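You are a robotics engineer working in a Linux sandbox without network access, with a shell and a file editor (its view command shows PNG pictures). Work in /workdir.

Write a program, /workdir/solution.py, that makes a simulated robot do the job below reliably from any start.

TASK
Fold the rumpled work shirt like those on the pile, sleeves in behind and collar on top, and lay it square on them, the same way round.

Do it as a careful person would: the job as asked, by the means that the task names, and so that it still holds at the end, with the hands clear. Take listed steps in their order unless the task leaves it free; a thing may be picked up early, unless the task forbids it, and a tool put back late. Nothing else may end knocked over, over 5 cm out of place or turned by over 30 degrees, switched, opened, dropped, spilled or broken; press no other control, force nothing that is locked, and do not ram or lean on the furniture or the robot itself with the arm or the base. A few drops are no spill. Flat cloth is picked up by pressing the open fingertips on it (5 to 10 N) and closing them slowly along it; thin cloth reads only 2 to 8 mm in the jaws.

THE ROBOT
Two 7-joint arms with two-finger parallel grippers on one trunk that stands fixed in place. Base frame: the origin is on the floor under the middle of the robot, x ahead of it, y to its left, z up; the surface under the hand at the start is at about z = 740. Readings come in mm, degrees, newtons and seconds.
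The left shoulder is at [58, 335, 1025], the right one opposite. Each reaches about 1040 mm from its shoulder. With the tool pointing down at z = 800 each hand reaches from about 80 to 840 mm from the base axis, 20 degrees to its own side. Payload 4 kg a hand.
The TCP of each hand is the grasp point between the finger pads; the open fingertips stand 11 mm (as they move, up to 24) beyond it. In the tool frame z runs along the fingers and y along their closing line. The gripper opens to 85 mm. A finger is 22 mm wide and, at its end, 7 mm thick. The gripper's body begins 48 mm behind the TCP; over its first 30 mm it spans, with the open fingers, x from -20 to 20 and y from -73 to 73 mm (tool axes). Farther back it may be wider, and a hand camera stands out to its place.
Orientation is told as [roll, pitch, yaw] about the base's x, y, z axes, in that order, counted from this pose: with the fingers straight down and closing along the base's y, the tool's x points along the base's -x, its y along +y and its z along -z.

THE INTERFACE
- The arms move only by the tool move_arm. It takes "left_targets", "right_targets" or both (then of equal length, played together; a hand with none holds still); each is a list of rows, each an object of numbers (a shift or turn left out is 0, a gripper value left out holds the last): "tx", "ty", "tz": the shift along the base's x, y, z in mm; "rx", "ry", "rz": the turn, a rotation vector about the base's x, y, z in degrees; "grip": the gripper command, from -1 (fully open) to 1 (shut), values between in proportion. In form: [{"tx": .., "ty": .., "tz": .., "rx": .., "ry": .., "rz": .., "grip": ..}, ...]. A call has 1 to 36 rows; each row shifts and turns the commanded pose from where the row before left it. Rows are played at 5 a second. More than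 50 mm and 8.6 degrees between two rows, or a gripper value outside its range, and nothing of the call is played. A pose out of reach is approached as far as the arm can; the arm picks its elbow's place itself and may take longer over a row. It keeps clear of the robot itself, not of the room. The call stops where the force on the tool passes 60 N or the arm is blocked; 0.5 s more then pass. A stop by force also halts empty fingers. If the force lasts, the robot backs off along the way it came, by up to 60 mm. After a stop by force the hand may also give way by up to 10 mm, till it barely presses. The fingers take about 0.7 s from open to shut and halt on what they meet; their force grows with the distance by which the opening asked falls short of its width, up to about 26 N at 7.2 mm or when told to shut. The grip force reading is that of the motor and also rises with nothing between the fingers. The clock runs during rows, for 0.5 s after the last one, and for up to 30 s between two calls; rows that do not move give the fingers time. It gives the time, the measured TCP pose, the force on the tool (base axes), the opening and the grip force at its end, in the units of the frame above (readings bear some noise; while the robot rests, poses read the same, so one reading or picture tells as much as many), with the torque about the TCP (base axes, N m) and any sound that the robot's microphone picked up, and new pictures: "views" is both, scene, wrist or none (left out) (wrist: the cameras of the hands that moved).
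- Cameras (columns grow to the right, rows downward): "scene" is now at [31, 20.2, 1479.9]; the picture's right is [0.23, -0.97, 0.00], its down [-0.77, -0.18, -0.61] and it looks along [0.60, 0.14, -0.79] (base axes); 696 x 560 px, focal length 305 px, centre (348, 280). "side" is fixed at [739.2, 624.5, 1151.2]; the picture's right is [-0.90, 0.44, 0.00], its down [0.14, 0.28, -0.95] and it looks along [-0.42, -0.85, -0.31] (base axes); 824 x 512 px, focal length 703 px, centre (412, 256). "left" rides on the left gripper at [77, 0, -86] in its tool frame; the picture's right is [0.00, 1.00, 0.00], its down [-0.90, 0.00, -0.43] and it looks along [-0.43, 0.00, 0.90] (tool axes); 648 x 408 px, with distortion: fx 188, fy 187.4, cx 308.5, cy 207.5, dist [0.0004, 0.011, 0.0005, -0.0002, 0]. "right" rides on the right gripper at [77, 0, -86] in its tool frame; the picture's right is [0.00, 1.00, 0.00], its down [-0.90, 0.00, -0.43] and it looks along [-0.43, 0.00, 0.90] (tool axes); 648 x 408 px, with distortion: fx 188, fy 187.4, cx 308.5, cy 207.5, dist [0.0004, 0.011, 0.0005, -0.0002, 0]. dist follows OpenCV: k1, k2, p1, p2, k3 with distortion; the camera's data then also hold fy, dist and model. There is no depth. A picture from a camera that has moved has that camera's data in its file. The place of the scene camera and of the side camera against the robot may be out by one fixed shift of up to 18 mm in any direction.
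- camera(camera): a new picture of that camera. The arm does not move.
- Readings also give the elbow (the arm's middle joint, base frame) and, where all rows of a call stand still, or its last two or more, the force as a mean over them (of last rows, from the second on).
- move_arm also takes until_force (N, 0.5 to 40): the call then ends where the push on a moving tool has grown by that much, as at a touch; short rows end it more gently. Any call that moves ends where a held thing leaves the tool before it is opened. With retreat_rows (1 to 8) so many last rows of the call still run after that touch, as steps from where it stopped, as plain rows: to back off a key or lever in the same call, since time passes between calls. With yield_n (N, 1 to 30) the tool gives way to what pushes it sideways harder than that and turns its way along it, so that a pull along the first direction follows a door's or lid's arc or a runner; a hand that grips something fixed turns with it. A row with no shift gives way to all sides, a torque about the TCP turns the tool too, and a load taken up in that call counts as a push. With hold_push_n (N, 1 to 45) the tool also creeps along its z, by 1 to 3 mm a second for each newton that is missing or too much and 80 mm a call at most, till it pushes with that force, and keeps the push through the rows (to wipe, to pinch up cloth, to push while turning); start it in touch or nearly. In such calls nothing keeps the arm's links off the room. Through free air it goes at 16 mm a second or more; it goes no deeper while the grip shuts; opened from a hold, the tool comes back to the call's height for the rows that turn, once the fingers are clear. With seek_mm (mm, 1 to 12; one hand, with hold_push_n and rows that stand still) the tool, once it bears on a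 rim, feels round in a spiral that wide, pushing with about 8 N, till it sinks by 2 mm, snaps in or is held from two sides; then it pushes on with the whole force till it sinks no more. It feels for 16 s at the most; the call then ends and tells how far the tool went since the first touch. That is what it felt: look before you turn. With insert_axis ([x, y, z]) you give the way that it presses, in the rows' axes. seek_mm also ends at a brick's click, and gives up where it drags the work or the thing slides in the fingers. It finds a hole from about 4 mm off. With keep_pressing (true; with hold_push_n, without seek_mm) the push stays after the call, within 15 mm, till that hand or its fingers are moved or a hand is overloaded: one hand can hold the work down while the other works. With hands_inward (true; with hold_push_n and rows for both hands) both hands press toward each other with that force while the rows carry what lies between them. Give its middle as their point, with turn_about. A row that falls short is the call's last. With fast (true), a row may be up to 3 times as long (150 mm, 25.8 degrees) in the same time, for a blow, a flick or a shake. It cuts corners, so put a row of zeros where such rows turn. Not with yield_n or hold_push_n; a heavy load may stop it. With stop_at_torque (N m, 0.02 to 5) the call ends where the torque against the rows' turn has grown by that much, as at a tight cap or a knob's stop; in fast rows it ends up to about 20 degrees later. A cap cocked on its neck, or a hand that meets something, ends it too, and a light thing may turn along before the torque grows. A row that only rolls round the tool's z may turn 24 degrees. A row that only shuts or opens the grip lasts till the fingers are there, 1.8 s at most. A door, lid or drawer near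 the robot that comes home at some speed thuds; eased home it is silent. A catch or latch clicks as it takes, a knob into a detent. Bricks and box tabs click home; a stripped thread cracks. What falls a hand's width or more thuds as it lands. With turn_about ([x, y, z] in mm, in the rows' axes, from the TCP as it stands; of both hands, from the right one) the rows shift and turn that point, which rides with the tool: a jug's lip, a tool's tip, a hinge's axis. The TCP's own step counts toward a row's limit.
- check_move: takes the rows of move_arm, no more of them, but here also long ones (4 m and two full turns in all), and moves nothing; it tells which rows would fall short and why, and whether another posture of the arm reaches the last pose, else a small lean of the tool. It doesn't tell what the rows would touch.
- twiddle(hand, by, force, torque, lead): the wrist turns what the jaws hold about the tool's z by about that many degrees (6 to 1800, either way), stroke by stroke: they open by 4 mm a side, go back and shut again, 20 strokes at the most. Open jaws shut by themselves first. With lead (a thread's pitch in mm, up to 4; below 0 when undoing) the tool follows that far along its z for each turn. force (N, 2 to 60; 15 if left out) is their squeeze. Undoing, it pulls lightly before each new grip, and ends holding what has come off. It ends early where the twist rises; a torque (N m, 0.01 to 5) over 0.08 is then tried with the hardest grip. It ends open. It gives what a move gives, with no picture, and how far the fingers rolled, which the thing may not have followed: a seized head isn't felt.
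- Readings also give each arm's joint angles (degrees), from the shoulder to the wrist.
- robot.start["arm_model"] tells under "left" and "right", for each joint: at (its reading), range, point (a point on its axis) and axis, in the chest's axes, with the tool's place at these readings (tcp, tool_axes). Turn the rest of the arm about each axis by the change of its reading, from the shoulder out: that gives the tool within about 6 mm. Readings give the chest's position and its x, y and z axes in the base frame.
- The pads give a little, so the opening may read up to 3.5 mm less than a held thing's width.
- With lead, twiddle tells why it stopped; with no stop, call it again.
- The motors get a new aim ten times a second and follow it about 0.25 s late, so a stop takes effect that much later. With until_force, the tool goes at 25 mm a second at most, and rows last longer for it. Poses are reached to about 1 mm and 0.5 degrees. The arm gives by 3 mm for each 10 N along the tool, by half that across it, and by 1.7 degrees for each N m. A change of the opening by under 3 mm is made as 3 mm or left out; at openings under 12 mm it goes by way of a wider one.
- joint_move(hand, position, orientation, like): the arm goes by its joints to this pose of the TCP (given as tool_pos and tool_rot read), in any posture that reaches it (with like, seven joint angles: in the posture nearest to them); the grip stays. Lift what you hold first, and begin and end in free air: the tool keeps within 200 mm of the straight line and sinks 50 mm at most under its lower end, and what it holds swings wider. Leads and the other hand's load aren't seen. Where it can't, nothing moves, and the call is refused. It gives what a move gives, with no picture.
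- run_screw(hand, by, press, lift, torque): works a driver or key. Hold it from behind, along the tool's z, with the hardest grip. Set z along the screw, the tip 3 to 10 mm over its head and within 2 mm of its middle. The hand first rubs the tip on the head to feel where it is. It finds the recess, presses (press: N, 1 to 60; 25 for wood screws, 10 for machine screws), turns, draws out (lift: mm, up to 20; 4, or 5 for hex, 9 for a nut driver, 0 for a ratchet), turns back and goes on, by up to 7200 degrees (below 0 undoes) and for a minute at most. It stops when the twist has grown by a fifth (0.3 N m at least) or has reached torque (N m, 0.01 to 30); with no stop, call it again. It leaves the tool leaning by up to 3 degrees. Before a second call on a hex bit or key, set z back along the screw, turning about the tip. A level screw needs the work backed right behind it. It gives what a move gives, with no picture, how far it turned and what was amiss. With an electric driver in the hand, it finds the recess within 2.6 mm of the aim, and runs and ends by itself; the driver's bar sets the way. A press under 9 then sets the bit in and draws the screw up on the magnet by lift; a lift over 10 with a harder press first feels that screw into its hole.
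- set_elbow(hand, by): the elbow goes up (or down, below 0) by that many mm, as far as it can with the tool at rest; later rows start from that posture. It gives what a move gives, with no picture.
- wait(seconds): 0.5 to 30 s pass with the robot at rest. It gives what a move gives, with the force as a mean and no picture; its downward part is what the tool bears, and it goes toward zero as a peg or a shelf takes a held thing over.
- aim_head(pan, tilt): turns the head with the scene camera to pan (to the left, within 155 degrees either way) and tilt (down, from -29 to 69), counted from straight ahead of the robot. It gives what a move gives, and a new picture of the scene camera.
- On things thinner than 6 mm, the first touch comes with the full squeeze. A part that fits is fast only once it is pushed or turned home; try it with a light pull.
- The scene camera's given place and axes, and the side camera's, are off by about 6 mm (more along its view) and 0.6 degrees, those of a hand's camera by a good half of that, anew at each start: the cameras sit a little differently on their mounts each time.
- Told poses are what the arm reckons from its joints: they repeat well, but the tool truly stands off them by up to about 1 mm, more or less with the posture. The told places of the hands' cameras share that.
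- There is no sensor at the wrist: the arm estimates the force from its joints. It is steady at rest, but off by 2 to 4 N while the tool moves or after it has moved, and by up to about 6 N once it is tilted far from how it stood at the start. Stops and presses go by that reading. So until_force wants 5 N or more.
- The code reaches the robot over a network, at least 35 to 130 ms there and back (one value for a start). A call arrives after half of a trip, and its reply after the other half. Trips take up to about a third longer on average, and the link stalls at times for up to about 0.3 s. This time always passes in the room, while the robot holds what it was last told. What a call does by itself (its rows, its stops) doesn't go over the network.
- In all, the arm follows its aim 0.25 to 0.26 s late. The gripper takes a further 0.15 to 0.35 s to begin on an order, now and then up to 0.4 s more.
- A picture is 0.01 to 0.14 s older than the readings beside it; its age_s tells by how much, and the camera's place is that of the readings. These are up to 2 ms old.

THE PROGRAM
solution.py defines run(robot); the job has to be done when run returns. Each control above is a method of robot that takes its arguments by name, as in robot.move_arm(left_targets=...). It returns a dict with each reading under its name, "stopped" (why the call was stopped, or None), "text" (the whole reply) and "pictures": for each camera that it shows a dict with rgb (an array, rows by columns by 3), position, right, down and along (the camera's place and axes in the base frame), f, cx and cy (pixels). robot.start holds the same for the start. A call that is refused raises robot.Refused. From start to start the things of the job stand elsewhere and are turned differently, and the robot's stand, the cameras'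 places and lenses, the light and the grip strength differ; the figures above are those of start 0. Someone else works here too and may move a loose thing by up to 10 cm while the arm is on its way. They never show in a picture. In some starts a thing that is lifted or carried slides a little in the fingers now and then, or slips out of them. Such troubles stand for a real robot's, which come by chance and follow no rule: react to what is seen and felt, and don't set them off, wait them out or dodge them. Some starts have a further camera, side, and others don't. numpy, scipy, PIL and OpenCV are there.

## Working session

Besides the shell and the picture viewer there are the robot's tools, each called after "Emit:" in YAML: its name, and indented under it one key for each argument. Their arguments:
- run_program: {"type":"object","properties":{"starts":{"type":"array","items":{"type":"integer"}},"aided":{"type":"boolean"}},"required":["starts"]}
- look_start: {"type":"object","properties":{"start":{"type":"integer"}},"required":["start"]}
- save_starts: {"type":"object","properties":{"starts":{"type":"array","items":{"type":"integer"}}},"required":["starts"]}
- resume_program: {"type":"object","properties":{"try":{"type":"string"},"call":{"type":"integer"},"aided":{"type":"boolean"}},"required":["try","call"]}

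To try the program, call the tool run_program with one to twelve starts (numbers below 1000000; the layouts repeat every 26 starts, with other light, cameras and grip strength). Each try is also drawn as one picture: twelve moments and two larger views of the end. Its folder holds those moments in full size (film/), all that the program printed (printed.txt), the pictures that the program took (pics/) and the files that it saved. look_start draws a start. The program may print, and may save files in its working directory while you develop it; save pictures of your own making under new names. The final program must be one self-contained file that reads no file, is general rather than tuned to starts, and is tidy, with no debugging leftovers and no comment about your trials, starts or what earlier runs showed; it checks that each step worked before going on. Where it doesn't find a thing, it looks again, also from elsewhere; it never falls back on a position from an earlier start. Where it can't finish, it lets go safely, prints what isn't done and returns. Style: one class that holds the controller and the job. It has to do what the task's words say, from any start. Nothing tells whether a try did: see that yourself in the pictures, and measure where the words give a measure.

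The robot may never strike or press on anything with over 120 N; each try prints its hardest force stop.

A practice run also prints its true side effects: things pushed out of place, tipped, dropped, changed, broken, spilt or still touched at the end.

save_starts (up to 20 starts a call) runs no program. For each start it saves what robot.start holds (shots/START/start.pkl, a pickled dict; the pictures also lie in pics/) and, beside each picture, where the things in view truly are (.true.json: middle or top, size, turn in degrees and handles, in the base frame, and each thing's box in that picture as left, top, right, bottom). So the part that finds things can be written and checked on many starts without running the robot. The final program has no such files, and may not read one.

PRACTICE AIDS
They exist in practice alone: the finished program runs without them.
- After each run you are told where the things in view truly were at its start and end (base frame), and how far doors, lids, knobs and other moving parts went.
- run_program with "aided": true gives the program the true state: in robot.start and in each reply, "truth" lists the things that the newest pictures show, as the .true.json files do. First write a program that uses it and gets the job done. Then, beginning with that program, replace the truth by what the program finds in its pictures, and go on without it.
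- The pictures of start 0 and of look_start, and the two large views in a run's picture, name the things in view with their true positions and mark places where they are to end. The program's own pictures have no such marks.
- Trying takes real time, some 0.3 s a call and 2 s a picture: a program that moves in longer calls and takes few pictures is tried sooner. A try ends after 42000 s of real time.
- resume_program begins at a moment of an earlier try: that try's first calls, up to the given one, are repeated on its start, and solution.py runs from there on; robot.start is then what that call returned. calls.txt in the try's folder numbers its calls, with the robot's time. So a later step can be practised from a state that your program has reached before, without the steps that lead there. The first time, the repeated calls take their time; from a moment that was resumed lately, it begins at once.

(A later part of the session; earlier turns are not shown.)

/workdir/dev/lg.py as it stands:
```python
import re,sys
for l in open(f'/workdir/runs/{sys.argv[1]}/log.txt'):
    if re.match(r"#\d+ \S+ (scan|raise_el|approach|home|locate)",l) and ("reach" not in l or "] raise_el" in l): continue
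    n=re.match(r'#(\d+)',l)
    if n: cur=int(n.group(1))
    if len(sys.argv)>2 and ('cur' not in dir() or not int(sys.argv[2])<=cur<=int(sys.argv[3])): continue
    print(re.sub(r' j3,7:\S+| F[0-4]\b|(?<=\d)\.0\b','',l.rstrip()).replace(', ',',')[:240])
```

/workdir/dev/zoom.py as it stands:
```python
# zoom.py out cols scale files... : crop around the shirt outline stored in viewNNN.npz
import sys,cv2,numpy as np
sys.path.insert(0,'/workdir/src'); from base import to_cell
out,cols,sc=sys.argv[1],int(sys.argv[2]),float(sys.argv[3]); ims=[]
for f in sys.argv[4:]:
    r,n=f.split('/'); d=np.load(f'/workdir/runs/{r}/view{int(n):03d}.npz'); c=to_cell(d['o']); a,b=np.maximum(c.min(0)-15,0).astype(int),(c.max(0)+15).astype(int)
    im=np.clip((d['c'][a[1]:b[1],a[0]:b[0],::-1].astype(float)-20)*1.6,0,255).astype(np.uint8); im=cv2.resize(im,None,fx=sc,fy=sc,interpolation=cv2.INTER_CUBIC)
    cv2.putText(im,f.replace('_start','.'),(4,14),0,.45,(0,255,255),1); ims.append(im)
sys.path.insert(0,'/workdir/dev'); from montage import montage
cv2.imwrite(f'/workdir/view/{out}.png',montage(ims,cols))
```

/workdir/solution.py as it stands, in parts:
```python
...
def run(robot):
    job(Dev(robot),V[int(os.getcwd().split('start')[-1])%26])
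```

```bash
cd /workdir; for r in 22 1 11; do echo == $r; python3 dev/lg.py 016_start$r | grep -v "calibrate\|park<\|side sign" | cut -c1-215; done
```

```text
== 22
   >> pile pose=[645.9,-754.1,-7.9] true=[[649,-758,769,-8],[652,-768,749,-11]]
   >> bias right bias=[2.7,-5,0] lean=15
     T [[670,-113,795],[579,-117,741],[647,-106,741],[641,-247,741]] neck [654,-161,744] 0.13 873
   >> bias left bias=[1.5,-0.5,0] lean=15
   >> ws edge=366 middle=-38 axis=671 room=932.6
#29 [71.9|142] job<run(0) L[583,-81,1088] w85.1 t15 R[441,-583,1074] w85.1 t0
     T [[670,-113,795],[579,-117,741],[647,-106,741],[641,-247,741]] neck [654,-161,744] 0.13 873
   >> flat? pose=[600,-221,71.1] collar=15 length=652.1 skew=11.5 hem=12 width=0 up=0 creases=0.036
#37 [89|315] pinch<take(9) L[672,-242,778] w6.8 t26 R[439,-581,1076] w85.1 t0
#38 [93.1|595] lay_by_diagonal<spread(13) L[588,-206,1602] w5.9 t90 R[439,-581,1076] w85.1 t0
#39 [96.9|799] lay_by_diagonal<spread(12) L[587,172,1161] w5.3 t6 R[566,-406,1030] w85.1 t0
#40 [96.9|805] lay_by_diagonal<spread(0) L[587,172,1161] w5.3 t6 R[566,-406,1030] w85.1 t0
#45 [105.9|1142] pinch<lay_by_diagonal(6) L[586,172,1161] w5.3 t5 R[642,-122,770] w3.5 t0
#46 [108.9|1303] lay<lay_by_diagonal(12) L[307,300,1310] w5.3 t23 R[308,-396,1310] w3.5 t22
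#47 [113.3|1581] lay<lay_by_diagonal(19) L[850,299,753] w5.3 t13 F9 R[850,-396,748] w3.5 t14
#48 [116.2|1719] release<lay(5) L[888,316,837] w24 t22 R[889,-412,838] w23.5 t22
     T [[563,-97,745],[874,-410,742],[465,-170,751],[847,296,767]] neck [584,180,742] 0.58 785
   >> flat? pose=[676,-305,72.5] collar=13 length=648.3 skew=3.7 hem=10.3 width=377.6 up=0 creases=0.036
#58 [134.3|1852] pinch<take(6) L[488,-84,770] w2.4 t0 R[885,-403,774] w3.3 t22
#59 [137.9|1971] lay<lay_by_side(14) L[240,171,1397] w2.4 t36 R[240,-365,1397] w3.3 t40
#60 [142.7|2105] lay<lay_by_side(21) L[881,172,747] w2.4 t21 R[857,-365,749] w3.3 t15
#61 [145.3|2162] release<lay(5) L[921,187,841] w24.4 t30 R[896,-380,841] w24 t23
     T [[474,-396,745],[914,-363,742],[860,164,761],[339,104,707]] neck [665,261,742] 0.91 770
   >> flat? pose=[687,-388,92.4] collar=1.4 length=644.5 skew=1.4 hem=0.688 width=472.7 up=1 creases=0.035
#72 [169.7|2402] pinch<take(6) L[413,157,771] w2.9 t0 R[470,-390,771] w2.9 t0
#73 [172.7|2498] lay<lay_by_side(11) L[240,171,1397] w2.9 t36 R[239,-365,1396] w2.9 t40
#74 [177.7|2694] lay<lay_by_side(21) L[881,171,748] w2.9 t22 R[856,-366,748] w2.9 t14
#75 [179.8|2760] release<lay(5) L[919,187,835] w24 t29 R[895,-381,837] w23.5 t23
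     T [[885,-380,742],[422,-364,748],[342,178,714],[813,175,755]] neck [694,288,742] 0.92 766 C [[914,213,751],[362,202,739],[409,-364,749],[891,-379,754],[658,-15,743]]
   >> flat? pose=[651,-372,86.8] collar=1.1 length=654.4 skew=0.791 hem=1.2 width=461.3 up=0 creases=0.008
#81 [196.4|3176] pinch<take(6) L[907,195,760] w5.9 t29 R[882,-371,760] w2.4 t21
#82 [199.6|3324] fold_over<fold_side(8) L[786,197,755] w5.9 t5 R[726,-358,753] w2.4 t0
#83 [201.8|3404] release<fold_side(5) L[749,199,844] w24 t0 R[676,-355,842] w24.4 t0
     T [[722,-362,748],[424,-363,749],[342,176,715],[798,182,751]] neck [694,288,742] 0.79 781 C [[799,-382,753],[820,260,752],[362,200,739],[411,-364,751],[638,-15,745]]
   >> sides edges=[[-239.7,153],[-239.9,157.3],[-241.9,155],[-319.9,150.8],[-300.5,140.2]] neck=[0.4,653.9]
#90 [217.7|3538] pinch<take(6) L[409,209,756] w2.9 t0 R[424,-355,755] w3.3 t0
#91 [221|3636] fold_over<fold_side(10) L[627,192,753] w2.9 t0 R[575,-359,755] w3.3 t0
#92 [223.4|3705] release<fold_side(5) L[663,190,842] w24 t0 R[625,-362,845] w24 t0
     T [[711,-361,748],[633,-369,751],[566,192,764],[790,180,751]] neck [688,288,742] 0.54 782 C [[814,257,756],[565,288,747],[523,-377,750],[786,-384,755],[673,-18,748]]
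   >> sides edges=[[-127.7,144.9],[-131.7,153.3],[-136,151],[-134.2,144.8],[-128.4,134.2]] neck=[-1.9,654.1]
#99 [243.7|3942] pinch<take(6) L[549,-367,769] w3.3 t40 R[768,-370,762] w2.4 t4
#100 [248.3|4115] fold_hem<job(16) L[574,196,763] w3.3 t13 R[792,192,765] w2.4 t35
#101 [250.6|4197] release<fold_hem(5) L[576,254,853] w24 t12 R[793,250,848] w24.4 t42
     T [[743,218,755],[658,203,764],[566,190,752],[789,180,749]] neck [688,287,742] 0.28 783 C [[815,257,754],[566,287,749],[540,-56,755],[822,-58,749],[679,98,753]]
   >> package edges=[[-138.6,152.1],[-140.6,148],[-140.7,139.9],[-137.2,135.1]] ends=[[318.4,665.1],[316,682.7],[315.1,665.3],[320.1,676.6],[323.8,652.1]]
   >> pile pose=[648.4,-759.1,-8] true=[[649,-758,769,-8],[652,-768,749,-11]]
#112 [274.9|4256] slide_pile<fetch_pile(26) L[516,172,1074] w85.1 t0 R[648,-485,888] w64.5 t0
   >> pile pose=[665.5,-306,-7.4] true=[[666,-298,769,-8],[658,-445,749,-8]]
   >> stack pose=[677.8,-66,89.5] sides=[-144.1,145.9] length=367.5
#122 [298.8|4591] pinch<take(6) L[791,-48,761] w6.4 t21 R[566,-44,761] w6.8 t21
#123 [302|4698] stack<job(13) L[792,18,1126] w6.4 t35 R[566,19,1125] w6.8 t34
#124 [306.9|4850] stack<job(21) L[887,-222,1136] w5.9 t71 R[858,-443,1137] w6.8 t36
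#125 [310.8|4969] stack<job(16) L[544,-174,800] w5.9 t0 R[514,-400,801] w6.8 t0
#126 [313.8|5055] release<stack(5) L[499,-168,889] w40 t0 R[469,-394,889] w40 t0
   >> pile pose=[663,-298.2,-4.2] true=[[665,-299,769,-8],[658,-445,749,-8]]
     T [[742,-235,781],[781,-411,781],[781,-424,783],[749,-252,795]] neck [853,-329,776] 0.32 818 C [[853,-211,792],[512,-140,805],[481,-415,801],[799,-502,761],[653,-311,792]]
   >> placed edges=[[-143.3,242.6],[-146,245.5],[-135.1,249.2]] ends=[[-191.3,175.9],[-191.1,193.2],[-183.6,186.5],[-176.1,191],[-170.8,176]] print=[17.8,23.5]
   >> true corners=[[-113.3,173.9],[-136.2,-173.6],[140.5,-166.1],[182.4,160.9]] centre=[13.6,-10.2] neck=[3.5,190.3] own=[[-74.1,67.3],[94.8,130.5],[107.6,132.3],[-58.2,76.6]] top=39
#131 [324.7|5091] result<job(0) L[440,254,1074] w40 t0 R[732,-306,1076] w85.1 t18
   >> pile pose=[658,-294.6,-3.2] true=[[665,-299,769,-8],[658,-445,749,-8]]
#139 [342|5253] slide_pile<return_pile(26) L[440,254,1074] w40 t0 R[652,-571,890] w64.5 t14
   >> pile pose=[663.1,-772.2,-12.5] true=[[653,-756,769,-8],[647,-765,749,-9]]
== 1
   >> pile pose=[680.9,-660,10.7] true=[[680,-651,769,11],[685,-651,749,8]]
   >> bias right bias=[-0.6,6.2,0] lean=15
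     T [[551,31,795],[464,8,741],[527,34,741],[551,-106,741]] neck [545,-19,744] 0.13 873
   >> bias left bias=[-1.6,-3.7,0] lean=5
   >> ws edge=322 middle=20 axis=627 room=890.5
#28 [69.6|138] job<run(0) L[515,21,1099] w85.1 t4 R[440,-444,1075] w85.1 t0
     T [[551,31,795],[464,8,741],[527,34,741],[551,-106,741]] neck [545,-19,744] 0.13 873
   >> flat? pose=[506,-88,57.1] collar=15 length=649.7 skew=10.7 hem=13.7 width=0 up=0 creases=0.031
#35 [86.9|290] pinch<take(8) L[577,-91,777] w8 t7 R[441,-430,1073] w85.1 t0
#36 [90.4|478] lay_by_diagonal<spread(13) L[541,-150,1600] w8 t81 R[441,-430,1073] w85.1 t0
#37 [94.2|718] lay_by_diagonal<spread(12) L[543,230,1160] w7.2 t1 R[520,-351,1030] w85.1 t0
#38 [94.2|724] lay_by_diagonal<spread(0) L[543,230,1160] w7.2 t1 R[520,-351,1030] w85.1 t0
#41 [100.4|966] pinch<lay_by_diagonal(6) L[543,229,1160] w7.2 t1 R[602,-46,770] w2.9 t0
#42 [104|1104] lay<lay_by_diagonal(11) L[308,349,1310] w7.7 t23 R[309,-328,1309] w2.9 t22
#43 [108.5|1319] lay<lay_by_diagonal(19) L[852,349,753] w7.7 t14 F9 R[850,-330,748] w2.9 t14
#44 [112.7|1560] release<lay(5) L[888,364,837] w23.7 t22 R[888,-344,837] w24 t21
     T [[550,-18,745],[879,-343,742],[459,-84,751],[850,358,756]] neck [600,255,742] 0.58 783
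   >> flat? pose=[671,-228,72.2] collar=12.8 length=647 skew=1.3 hem=12 width=185.8 up=0 creases=0.029
#52 [130.4|1717] pinch<take(6) L[483,6,770] w2.4 t0 R[878,-335,774] w2.9 t20
#53 [134|1814] lay<lay_by_side(14) L[239,230,1397] w2.4 t38 R[239,-306,1397] w2.9 t40
#54 [139|1969] lay<lay_by_side(21) L[838,229,748] w2.4 t13 R[813,-308,748] w2.9 t7
#55 [141.8|2046] release<lay(5) L[876,244,837] w24.3 t20 R[852,-322,839] w23.7 t16
     T [[387,-324,749],[847,-330,742],[794,225,755],[293,192,686]] neck [612,327,742] 0.91 773
   >> flat? pose=[618,-330,90.9] collar=1.3 length=654.3 skew=1.3 hem=2.8 width=474.2 up=1 creases=0
#64 [166.6|2319] pinch<take(6) L[352,233,771] w4.5 t3 R[391,-313,770] w2.9 t1
#65 [169.7|2474] lay<lay_by_side(11) L[240,229,1397] w4 t38 R[240,-307,1397] w2.9 t41
#66 [174.7|2692] lay<lay_by_side(21) L[837,230,750] w4 t13 R[813,-307,748] w2.9 t6
#67 [178.1|2796] release<lay(5) L[874,245,835] w24 t21 R[852,-322,837] w23.7 t16
     T [[822,-321,752],[344,-306,745],[296,239,704],[764,236,752]] neck [639,340,742] 0.91 762
   >> flat? pose=[585,-315,85] collar=2.1 length=660.3 skew=0.282 hem=2.8 width=462.4 up=0 creases=0.024
#76 [199.4|3176] pinch<take(6) L[861,248,758] w6.4 t18 R[812,-314,758] w2.9 t9
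#77 [201.7|3285] fold_over<fold_side(7) L[737,254,756] w6.4 t0 R[665,-298,754] w2.9 t0
#78 [203.9|3374] release<fold_side(5) L[700,257,844] w24.3 t0 R[615,-293,843] w24 t0
     T [[627,-301,767],[346,-305,748],[296,239,705],[715,238,749]] neck [638,341,742] 0.76 780 C [[721,-324,753],[718,357,742],[308,262,735],[346,-305,748],[577,44,745]]
   >> sides edges=[[-239.1,140.5],[-239.3,149],[-244.4,148],[-313.7,134.9],[-309.1,112.4]] neck=[-5.1,656.3]
#87 [219.2|3476] pinch<take(6) L[362,276,756] w2.4 t3 R[361,-298,756] w1.9 t4 stopped in row 6 (right hand): the held thing left the tool; the commanded pose is now the measured one
#88 [220.8|3515] pinch<take(1) L[362,276,756] w2.4 t3 R[360,-297,756] w1.9 t4
#89 [221.6|3535] take<fold_side(1) L[361,277,751] w2.4 t1 R[360,-298,750] w1.9 t2
#90 [223.8|3581] release<take(5) L[346,309,840] w24.3 t0 R[336,-322,841] w24 t0
     T [[618,-303,767],[342,-297,742],[307,248,704],[711,236,749]] neck [635,342,742] 0.76 780 C [[712,-326,754],[716,355,742],[313,268,739],[340,-303,751],[571,44,745]]
#100 [240.4|3708] pinch<take(6) L[360,280,756] w2.9 t4 R[353,-295,757] w3.2 t5
#101 [243.8|3805] fold_over<fold_side(10) L[582,256,755] w2.9 t0 R[514,-304,754] w3.2 t0
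#102 [246.8|3868] release<fold_side(5) L[618,253,843] w24 t0 R[563,-308,843] w24.3 t0
     T [[601,-303,767],[546,-304,763],[536,241,752],[695,233,749]] neck [622,340,742] 0.49 779 C [[720,331,754],[531,353,744],[452,-315,742],[699,-327,742],[609,39,748]]
   >> sides edges=[[-135.5,124],[-144.5,130.2],[-140.1,131.8],[-135,118.8],[-123.2,98.1]] neck=[-14.8,653.8]
#112 [264.6|4028] pinch<take(6) L[478,-304,769] w2.4 t33 R[682,-316,762] w3.5 t3
#113 [268.4|4156] fold_hem<job(15) L[517,252,763] w2.4 t7 R[722,240,764] w3.2 t29
#114 [271.2|4236] release<fold_hem(5) L[522,310,852] w24.3 t5 R[726,298,851] w24.3 t38
     T [[636,262,761],[559,233,754],[535,243,749],[694,234,747]] neck [621,340,742] 0.26 784 C [[701,352,742],[531,353,744],[479,1,750],[736,-8,758],[618,154,753]]
   >> package edges=[[-135,134.3],[-134.7,130.7],[-133.2,125.4],[-128.6,118.3]] ends=[[315.5,606.7],[312.3,683.7],[311.4,661.1],[318.9,676],[323.8,614.6]]
   >> pile pose=[680.7,-653.7,10.7] true=[[680,-651,769,11],[685,-651,749,8]]
#124 [295.5|4289] slide_pile<fetch_pile(24) L[473,229,1075] w85.1 t0 R[680,-477,887] w64 t0
   >> pile pose=[665.5,-288,13.2] true=[[665,-285,769,13],[669,-285,749,11]]
   >> stack pose=[601.9,-8.8,87] sides=[-134.3,134.2] length=367.7
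#131 [307.1|4333] pinch_layers<grip_fold(4) L[715,11,743] w60.5 t8 R[490,19,744] w60 t19 F6
   >> down left=[715.5,10.4,741.1] right=[490.6,19.7,743.3]
#132 [310.5|4484] pinch_layers<grip_fold(5) L[725,32,750] w8.3 t15 F5 R[484,43,748] w3.5 t23
   >> shut left=[724.5,31.6,746.3] right=[483.9,41.7,748.3]
#133 [314|4620] stack<job(14) L[727,93,1113] w8 t20 R[488,106,1118] w3.5 t35
#134 [319.4|4794] stack<job(24) L[842,-124,1129] w8 t52 R[896,-357,1129] w3.5 t40
#135 [323.3|4914] stack<job(16) L[510,-198,802] w8 t0 R[565,-436,800] w3.5 t0
#136 [325.7|4976] release<stack(5) L[466,-209,891] w40 t0 R[521,-445,889] w40.3 t0
   >> pile pose=[665.1,-284,11.4] true=[[665,-285,769,13],[669,-285,749,11]]
     T [[724,-195,788],[785,-376,784],[795,-385,790],[733,-192,802]] neck [849,-224,767] 0.3 820 C [[867,-361,787],[817,-128,768],[461,-186,798],[525,-437,806],[653,-277,793]]
   >> placed edges=[[-145,128],[-145.4,137.9],[-133.7,133.2]] ends=[[-185.5,180.2],[-187.4,190],[-184.4,192.2],[-176.5,197.6],[-175.4,188.4]] print=[-19.1,32]
   >> true corners=[[119.5,179.7],[-118.8,183.4],[-142.4,-176.5],[116.6,-170.6]] centre=[-10.5,-9.9] neck=[-18,193] own=[[-74.4,77.7],[115.7,96.5],[126.7,104.2],[-75.3,87.2]] top=41
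#142 [336.8|4997] result<job(0) L[440,272,1075] w40 t0 R[708,-288,1075] w85.1 t13
   >> pile pose=[661.7,-283.9,11.5] true=[[665,-285,769,13],[669,-285,749,11]]
#151 [353.3|5139] slide_pile<return_pile(24) L[441,272,1075] w40 t0 R[671,-464,891] w64.3 t15
   >> pile pose=[677.9,-646.5,11.8] true=[[687,-648,769,13],[691,-645,749,10]]
== 11
   >> pile pose=[461.1,-483,9.6] true=[[457,-483,769,10],[462,-482,749,7]]
   >> bias right bias=[-0.8,-1.4,0] lean=0
     T [[478,82,795],[392,54,741],[454,83,741],[486,-55,741]] neck [475,32,744] 0.13 873
   >> bias left bias=[-1.2,-2.4,0] lean=0
   >> ws edge=222 middle=66 axis=605 room=761.5
#28 [68.8|135] job<run(0) L[466,53,1100] w85.3 t0 R[440,-396,1075] w85.3 t0
     T [[478,82,795],[392,54,741],[454,83,741],[486,-55,741]] neck [475,32,744] 0.13 873
   >> flat? pose=[439,-40,59.7] collar=15 length=651.1 skew=10.9 hem=14.6 width=0 up=0 creases=0.025
#35 [86.3|300] pinch<take(8) L[512,-37,777] w7.5 t8 R[442,-377,1075] w85.3 t0
#36 [89.8|554] lay_by_diagonal<spread(13) L[441,-103,1601] w7.2 t73 F5 R[442,-377,1075] w85.3 t0
#37 [93.7|787] lay_by_diagonal<spread(12) L[443,275,1159] w6.7 t0 R[421,-305,1031] w85.3 t0
#38 [93.7|796] lay_by_diagonal<spread(0) L[443,275,1159] w6.7 t0 R[421,-305,1031] w85.3 t0
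#42 [101|1074] pinch<lay_by_diagonal(6) L[443,275,1159] w6.7 t0 R[515,18,770] w3.5 t0
#43 [103.9|1233] lay<lay_by_diagonal(11) L[240,383,1311] w6.7 t27 R[241,-272,1310] w3.5 t26
#44 [109.3|1600] lay<lay_by_diagonal(20) L[752,386,754] w6.7 t0 F10 R[753,-272,750] w3.5 t0
#45 [113.3|1752] release<lay(5) L[790,400,838] w24.1 t5 R[790,-287,839] w23.5 t5
     T [[452,32,744],[774,-281,741],[362,-41,753],[741,431,761]] neck [498,302,742] 0.58 783
   >> flat? pose=[574,-176,66] collar=12 length=601.6 skew=21.4 hem=4.7 width=381 up=0 creases=0.027
#51 [133.2|2049] pinch<take(6) L[385,49,770] w2.3 t0 R[779,-278,771] w3.5 t3
#52 [136.6|2138] lay<lay_by_side(13) L[240,275,1398] w2.3 t40 R[239,-261,1396] w3.2 t39 F5
#53 [141.4|2275] lay<lay_by_side(21) L[814,275,749] w2.3 t7 R[791,-262,749] w3.2 t3
#54 [143.8|2332] release<lay(5) L[853,290,839] w23.5 t16 R[829,-276,839] w24.4 t12
     T [[382,-301,745],[827,-291,742],[812,211,773],[261,191,741]] neck [569,360,742] 0.92 774
   >> flat? pose=[606,-296,93.3] collar=4.6 length=640.1 skew=0.575 hem=2.3 width=469.2 up=1 creases=0.001
#60 [161.8|2613] pinch<take(6) L[322,245,771] w3.2 t7 R[383,-291,771] w2.9 t2
#61 [165.1|2740] lay<lay_by_side(11) L[239,275,1397] w3.2 t41 R[240,-262,1397] w2.9 t39 F6
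#62 [169.9|2903] lay<lay_by_side(21) L[815,276,749] w3.2 t7 R[791,-260,748] w2.9 t4
#63 [172.7|2995] release<lay(5) L[853,291,837] w24.4 t16 R[829,-276,838] w23.5 t12
     T [[822,-270,742],[360,-277,753],[263,241,749],[751,266,753]] neck [607,388,742] 0.91 767
   >> flat? pose=[590,-276,88.8] collar=1.4 length=656.3 skew=0.92 hem=1.2 width=462.3 up=0 creases=0.002
#70 [189.1|3150] pinch<take(6) L[842,298,758] w3.5 t17 R[811,-268,758] w3.2 t9
#71 [192.2|3294] fold_over<fold_side(8) L[691,297,754] w3.5 t0 R[675,-260,753] w3.2 t0
#72 [194.6|3383] release<fold_side(5) L[655,298,844] w23.5 t0 R[624,-259,843] w24.1 t0
     T [[623,-266,761],[369,-277,754],[265,241,751],[693,269,745]] neck [608,388,742] 0.75 778 C [[709,-274,752],[726,369,748],[287,275,749],[369,-277,754],[560,79,747]]
   >> sides edges=[[-231,127.1],[-231.3,136.9],[-236.5,139.8],[-309.8,140.6],[-288.1,136]] neck=[1,656.4]
#78 [208.8|3507] pinch<take(6) L[332,291,756] w3.2 t6 R[377,-265,755] w3.2 t1
#79 [211.5|3579] fold_over<fold_side(10) L[545,283,754] w3.2 t0 R[498,-263,754] w3.2 t0
#80 [213.7|3647] release<fold_side(5) L[580,282,845] w24.4 t0 R[549,-264,845] w24.1 t0
     T [[615,-265,762],[503,-275,762],[511,278,761],[682,267,745]] neck [600,389,742] 0.51 777 C [[720,367,752],[528,406,742],[462,-280,754],[703,-270,752],[592,79,748]]
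   >> sides edges=[[-135,119.2],[-151.3,130.7],[-144.5,133.8],[-133.5,134.6],[-118.1,130]] neck=[0.2,656.8]
#86 [228.3|3803] pinch<take(6) L[481,-268,767] w4.1 t31 R[683,-264,762] w4.1 t4
#87 [229.6|3840] fold_hem<job(3) L[479,-298,811] w4.1 t32 R[683,-292,811] w4.1 t0
#88 [233|3958] fold_hem<job(13) L[497,242,770] w4.1 t5 R[699,245,770] w3.5 t26
#89 [235.9|4051] release<fold_hem(5) L[499,300,859] w24.1 t3 R[701,302,856] w23.5 t36
     T [[634,286,765],[514,291,758],[515,251,749],[683,227,745]] neck [601,350,742] 0.28 787 C [[722,331,748],[526,369,742],[451,3,768],[732,1,751],[596,157,753]]
   >> package edges=[[-141,141.3],[-142.8,139.7],[-140,138.5],[-134,132.3]] ends=[[314.1,630.4],[313.3,677.7],[311.6,665.9],[318.1,678.5],[321.4,657.5]]
   >> pile pose=[459.5,-484.1,9.5] true=[[457,-483,769,10],[462,-482,749,7]]
   >> stack pose=[591.3,-5.4,88.3] sides=[-138.8,141.6] length=363.9
#99 [258.6|4130] pinch_layers<grip_fold(4) L[710,12,746] w49.9 t11 R[477,15,747] w49.9 t20
   >> down left=[710,12.1,744.9] right=[476.5,14.6,746.9]
#100 [262.1|4256] pinch_layers<grip_fold(4) L[717,31,751] w8.7 t25 F5 R[470,32,751] w8.1 t29
   >> shut left=[716.7,28.8,748.8] right=[470.8,31.7,750.3]
#101 [265.8|4386] stack<job(15) L[718,90,1118] w8.1 t21 R[472,98,1121] w7.5 t31 F5
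#102 [271.3|4599] stack<job(24) L[642,-330,1133] w7.5 t48 F5 R[682,-568,1132] w7.2 t15 F7
#103 [275.2|4748] stack<job(16) L[308,-383,803] w7.5 t9 R[345,-629,799] w7.5 t0 F5
#104 [278.8|4843] release<stack(5) L[276,-386,887] w40.3 t11 R[317,-634,888] w40.3 t0
   >> pile pose=[453,-475.1,13.5] true=[[457,-483,769,10],[462,-482,749,7]]
     T [[529,-374,782],[580,-574,792],[575,-560,795],[516,-408,805]] neck [641,-431,778] 0.31 823 C [[656,-560,788],[597,-318,799],[261,-374,811],[320,-647,790],[440,-478,794]]
   >> placed edges=[[-141.4,138.4],[-157.9,134.4],[-155.2,137.7]] ends=[[-190.8,183],[-187.2,196.5],[-182.3,197.4],[-177.4,199.7],[-174.1,174.7]] print=[-6.3,19.1]
   >> true corners=[[110.4,182.6],[-138.2,166.5],[-141.4,-174.1],[137.7,-163.4]] centre=[-7.9,-15.9] neck=[-19.3,190.2] own=[[-94.8,89.8],[111,105.3],[96.3,102.8],[-63.6,71.1]] top=44
#109 [291.2|4866] result<job(0) L[440,76,1075] w40.9 t0 R[652,-484,1075] w85.3 t2 F5
   >> pile pose=[485.8,-469.7,13.6] true=[[457,-483,769,10],[462,-482,749,7]]
```

```bash
cd /workdir && cat > dev/last.py <<'E'
# last.py N scale run... : the last N top views of each run
import glob,subprocess,sys
n=int(sys.argv[1]); a=[]
for r in sys.argv[3:]:
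    v=sorted(glob.glob(f'/workdir/runs/{r}/view*.npz')); v=([v[0]]*n+v)[-n:]
    a+=[f'{r}/{int(f[-7:-4])}' for f in v]
subprocess.run(['python3','/workdir/dev/zoom.py','z',str(n),sys.argv[2]]+a)
E
python3 dev/last.py 5 1.05 016_start22 016_start1 016_start11 016_start21
```

```text
(no output)
```

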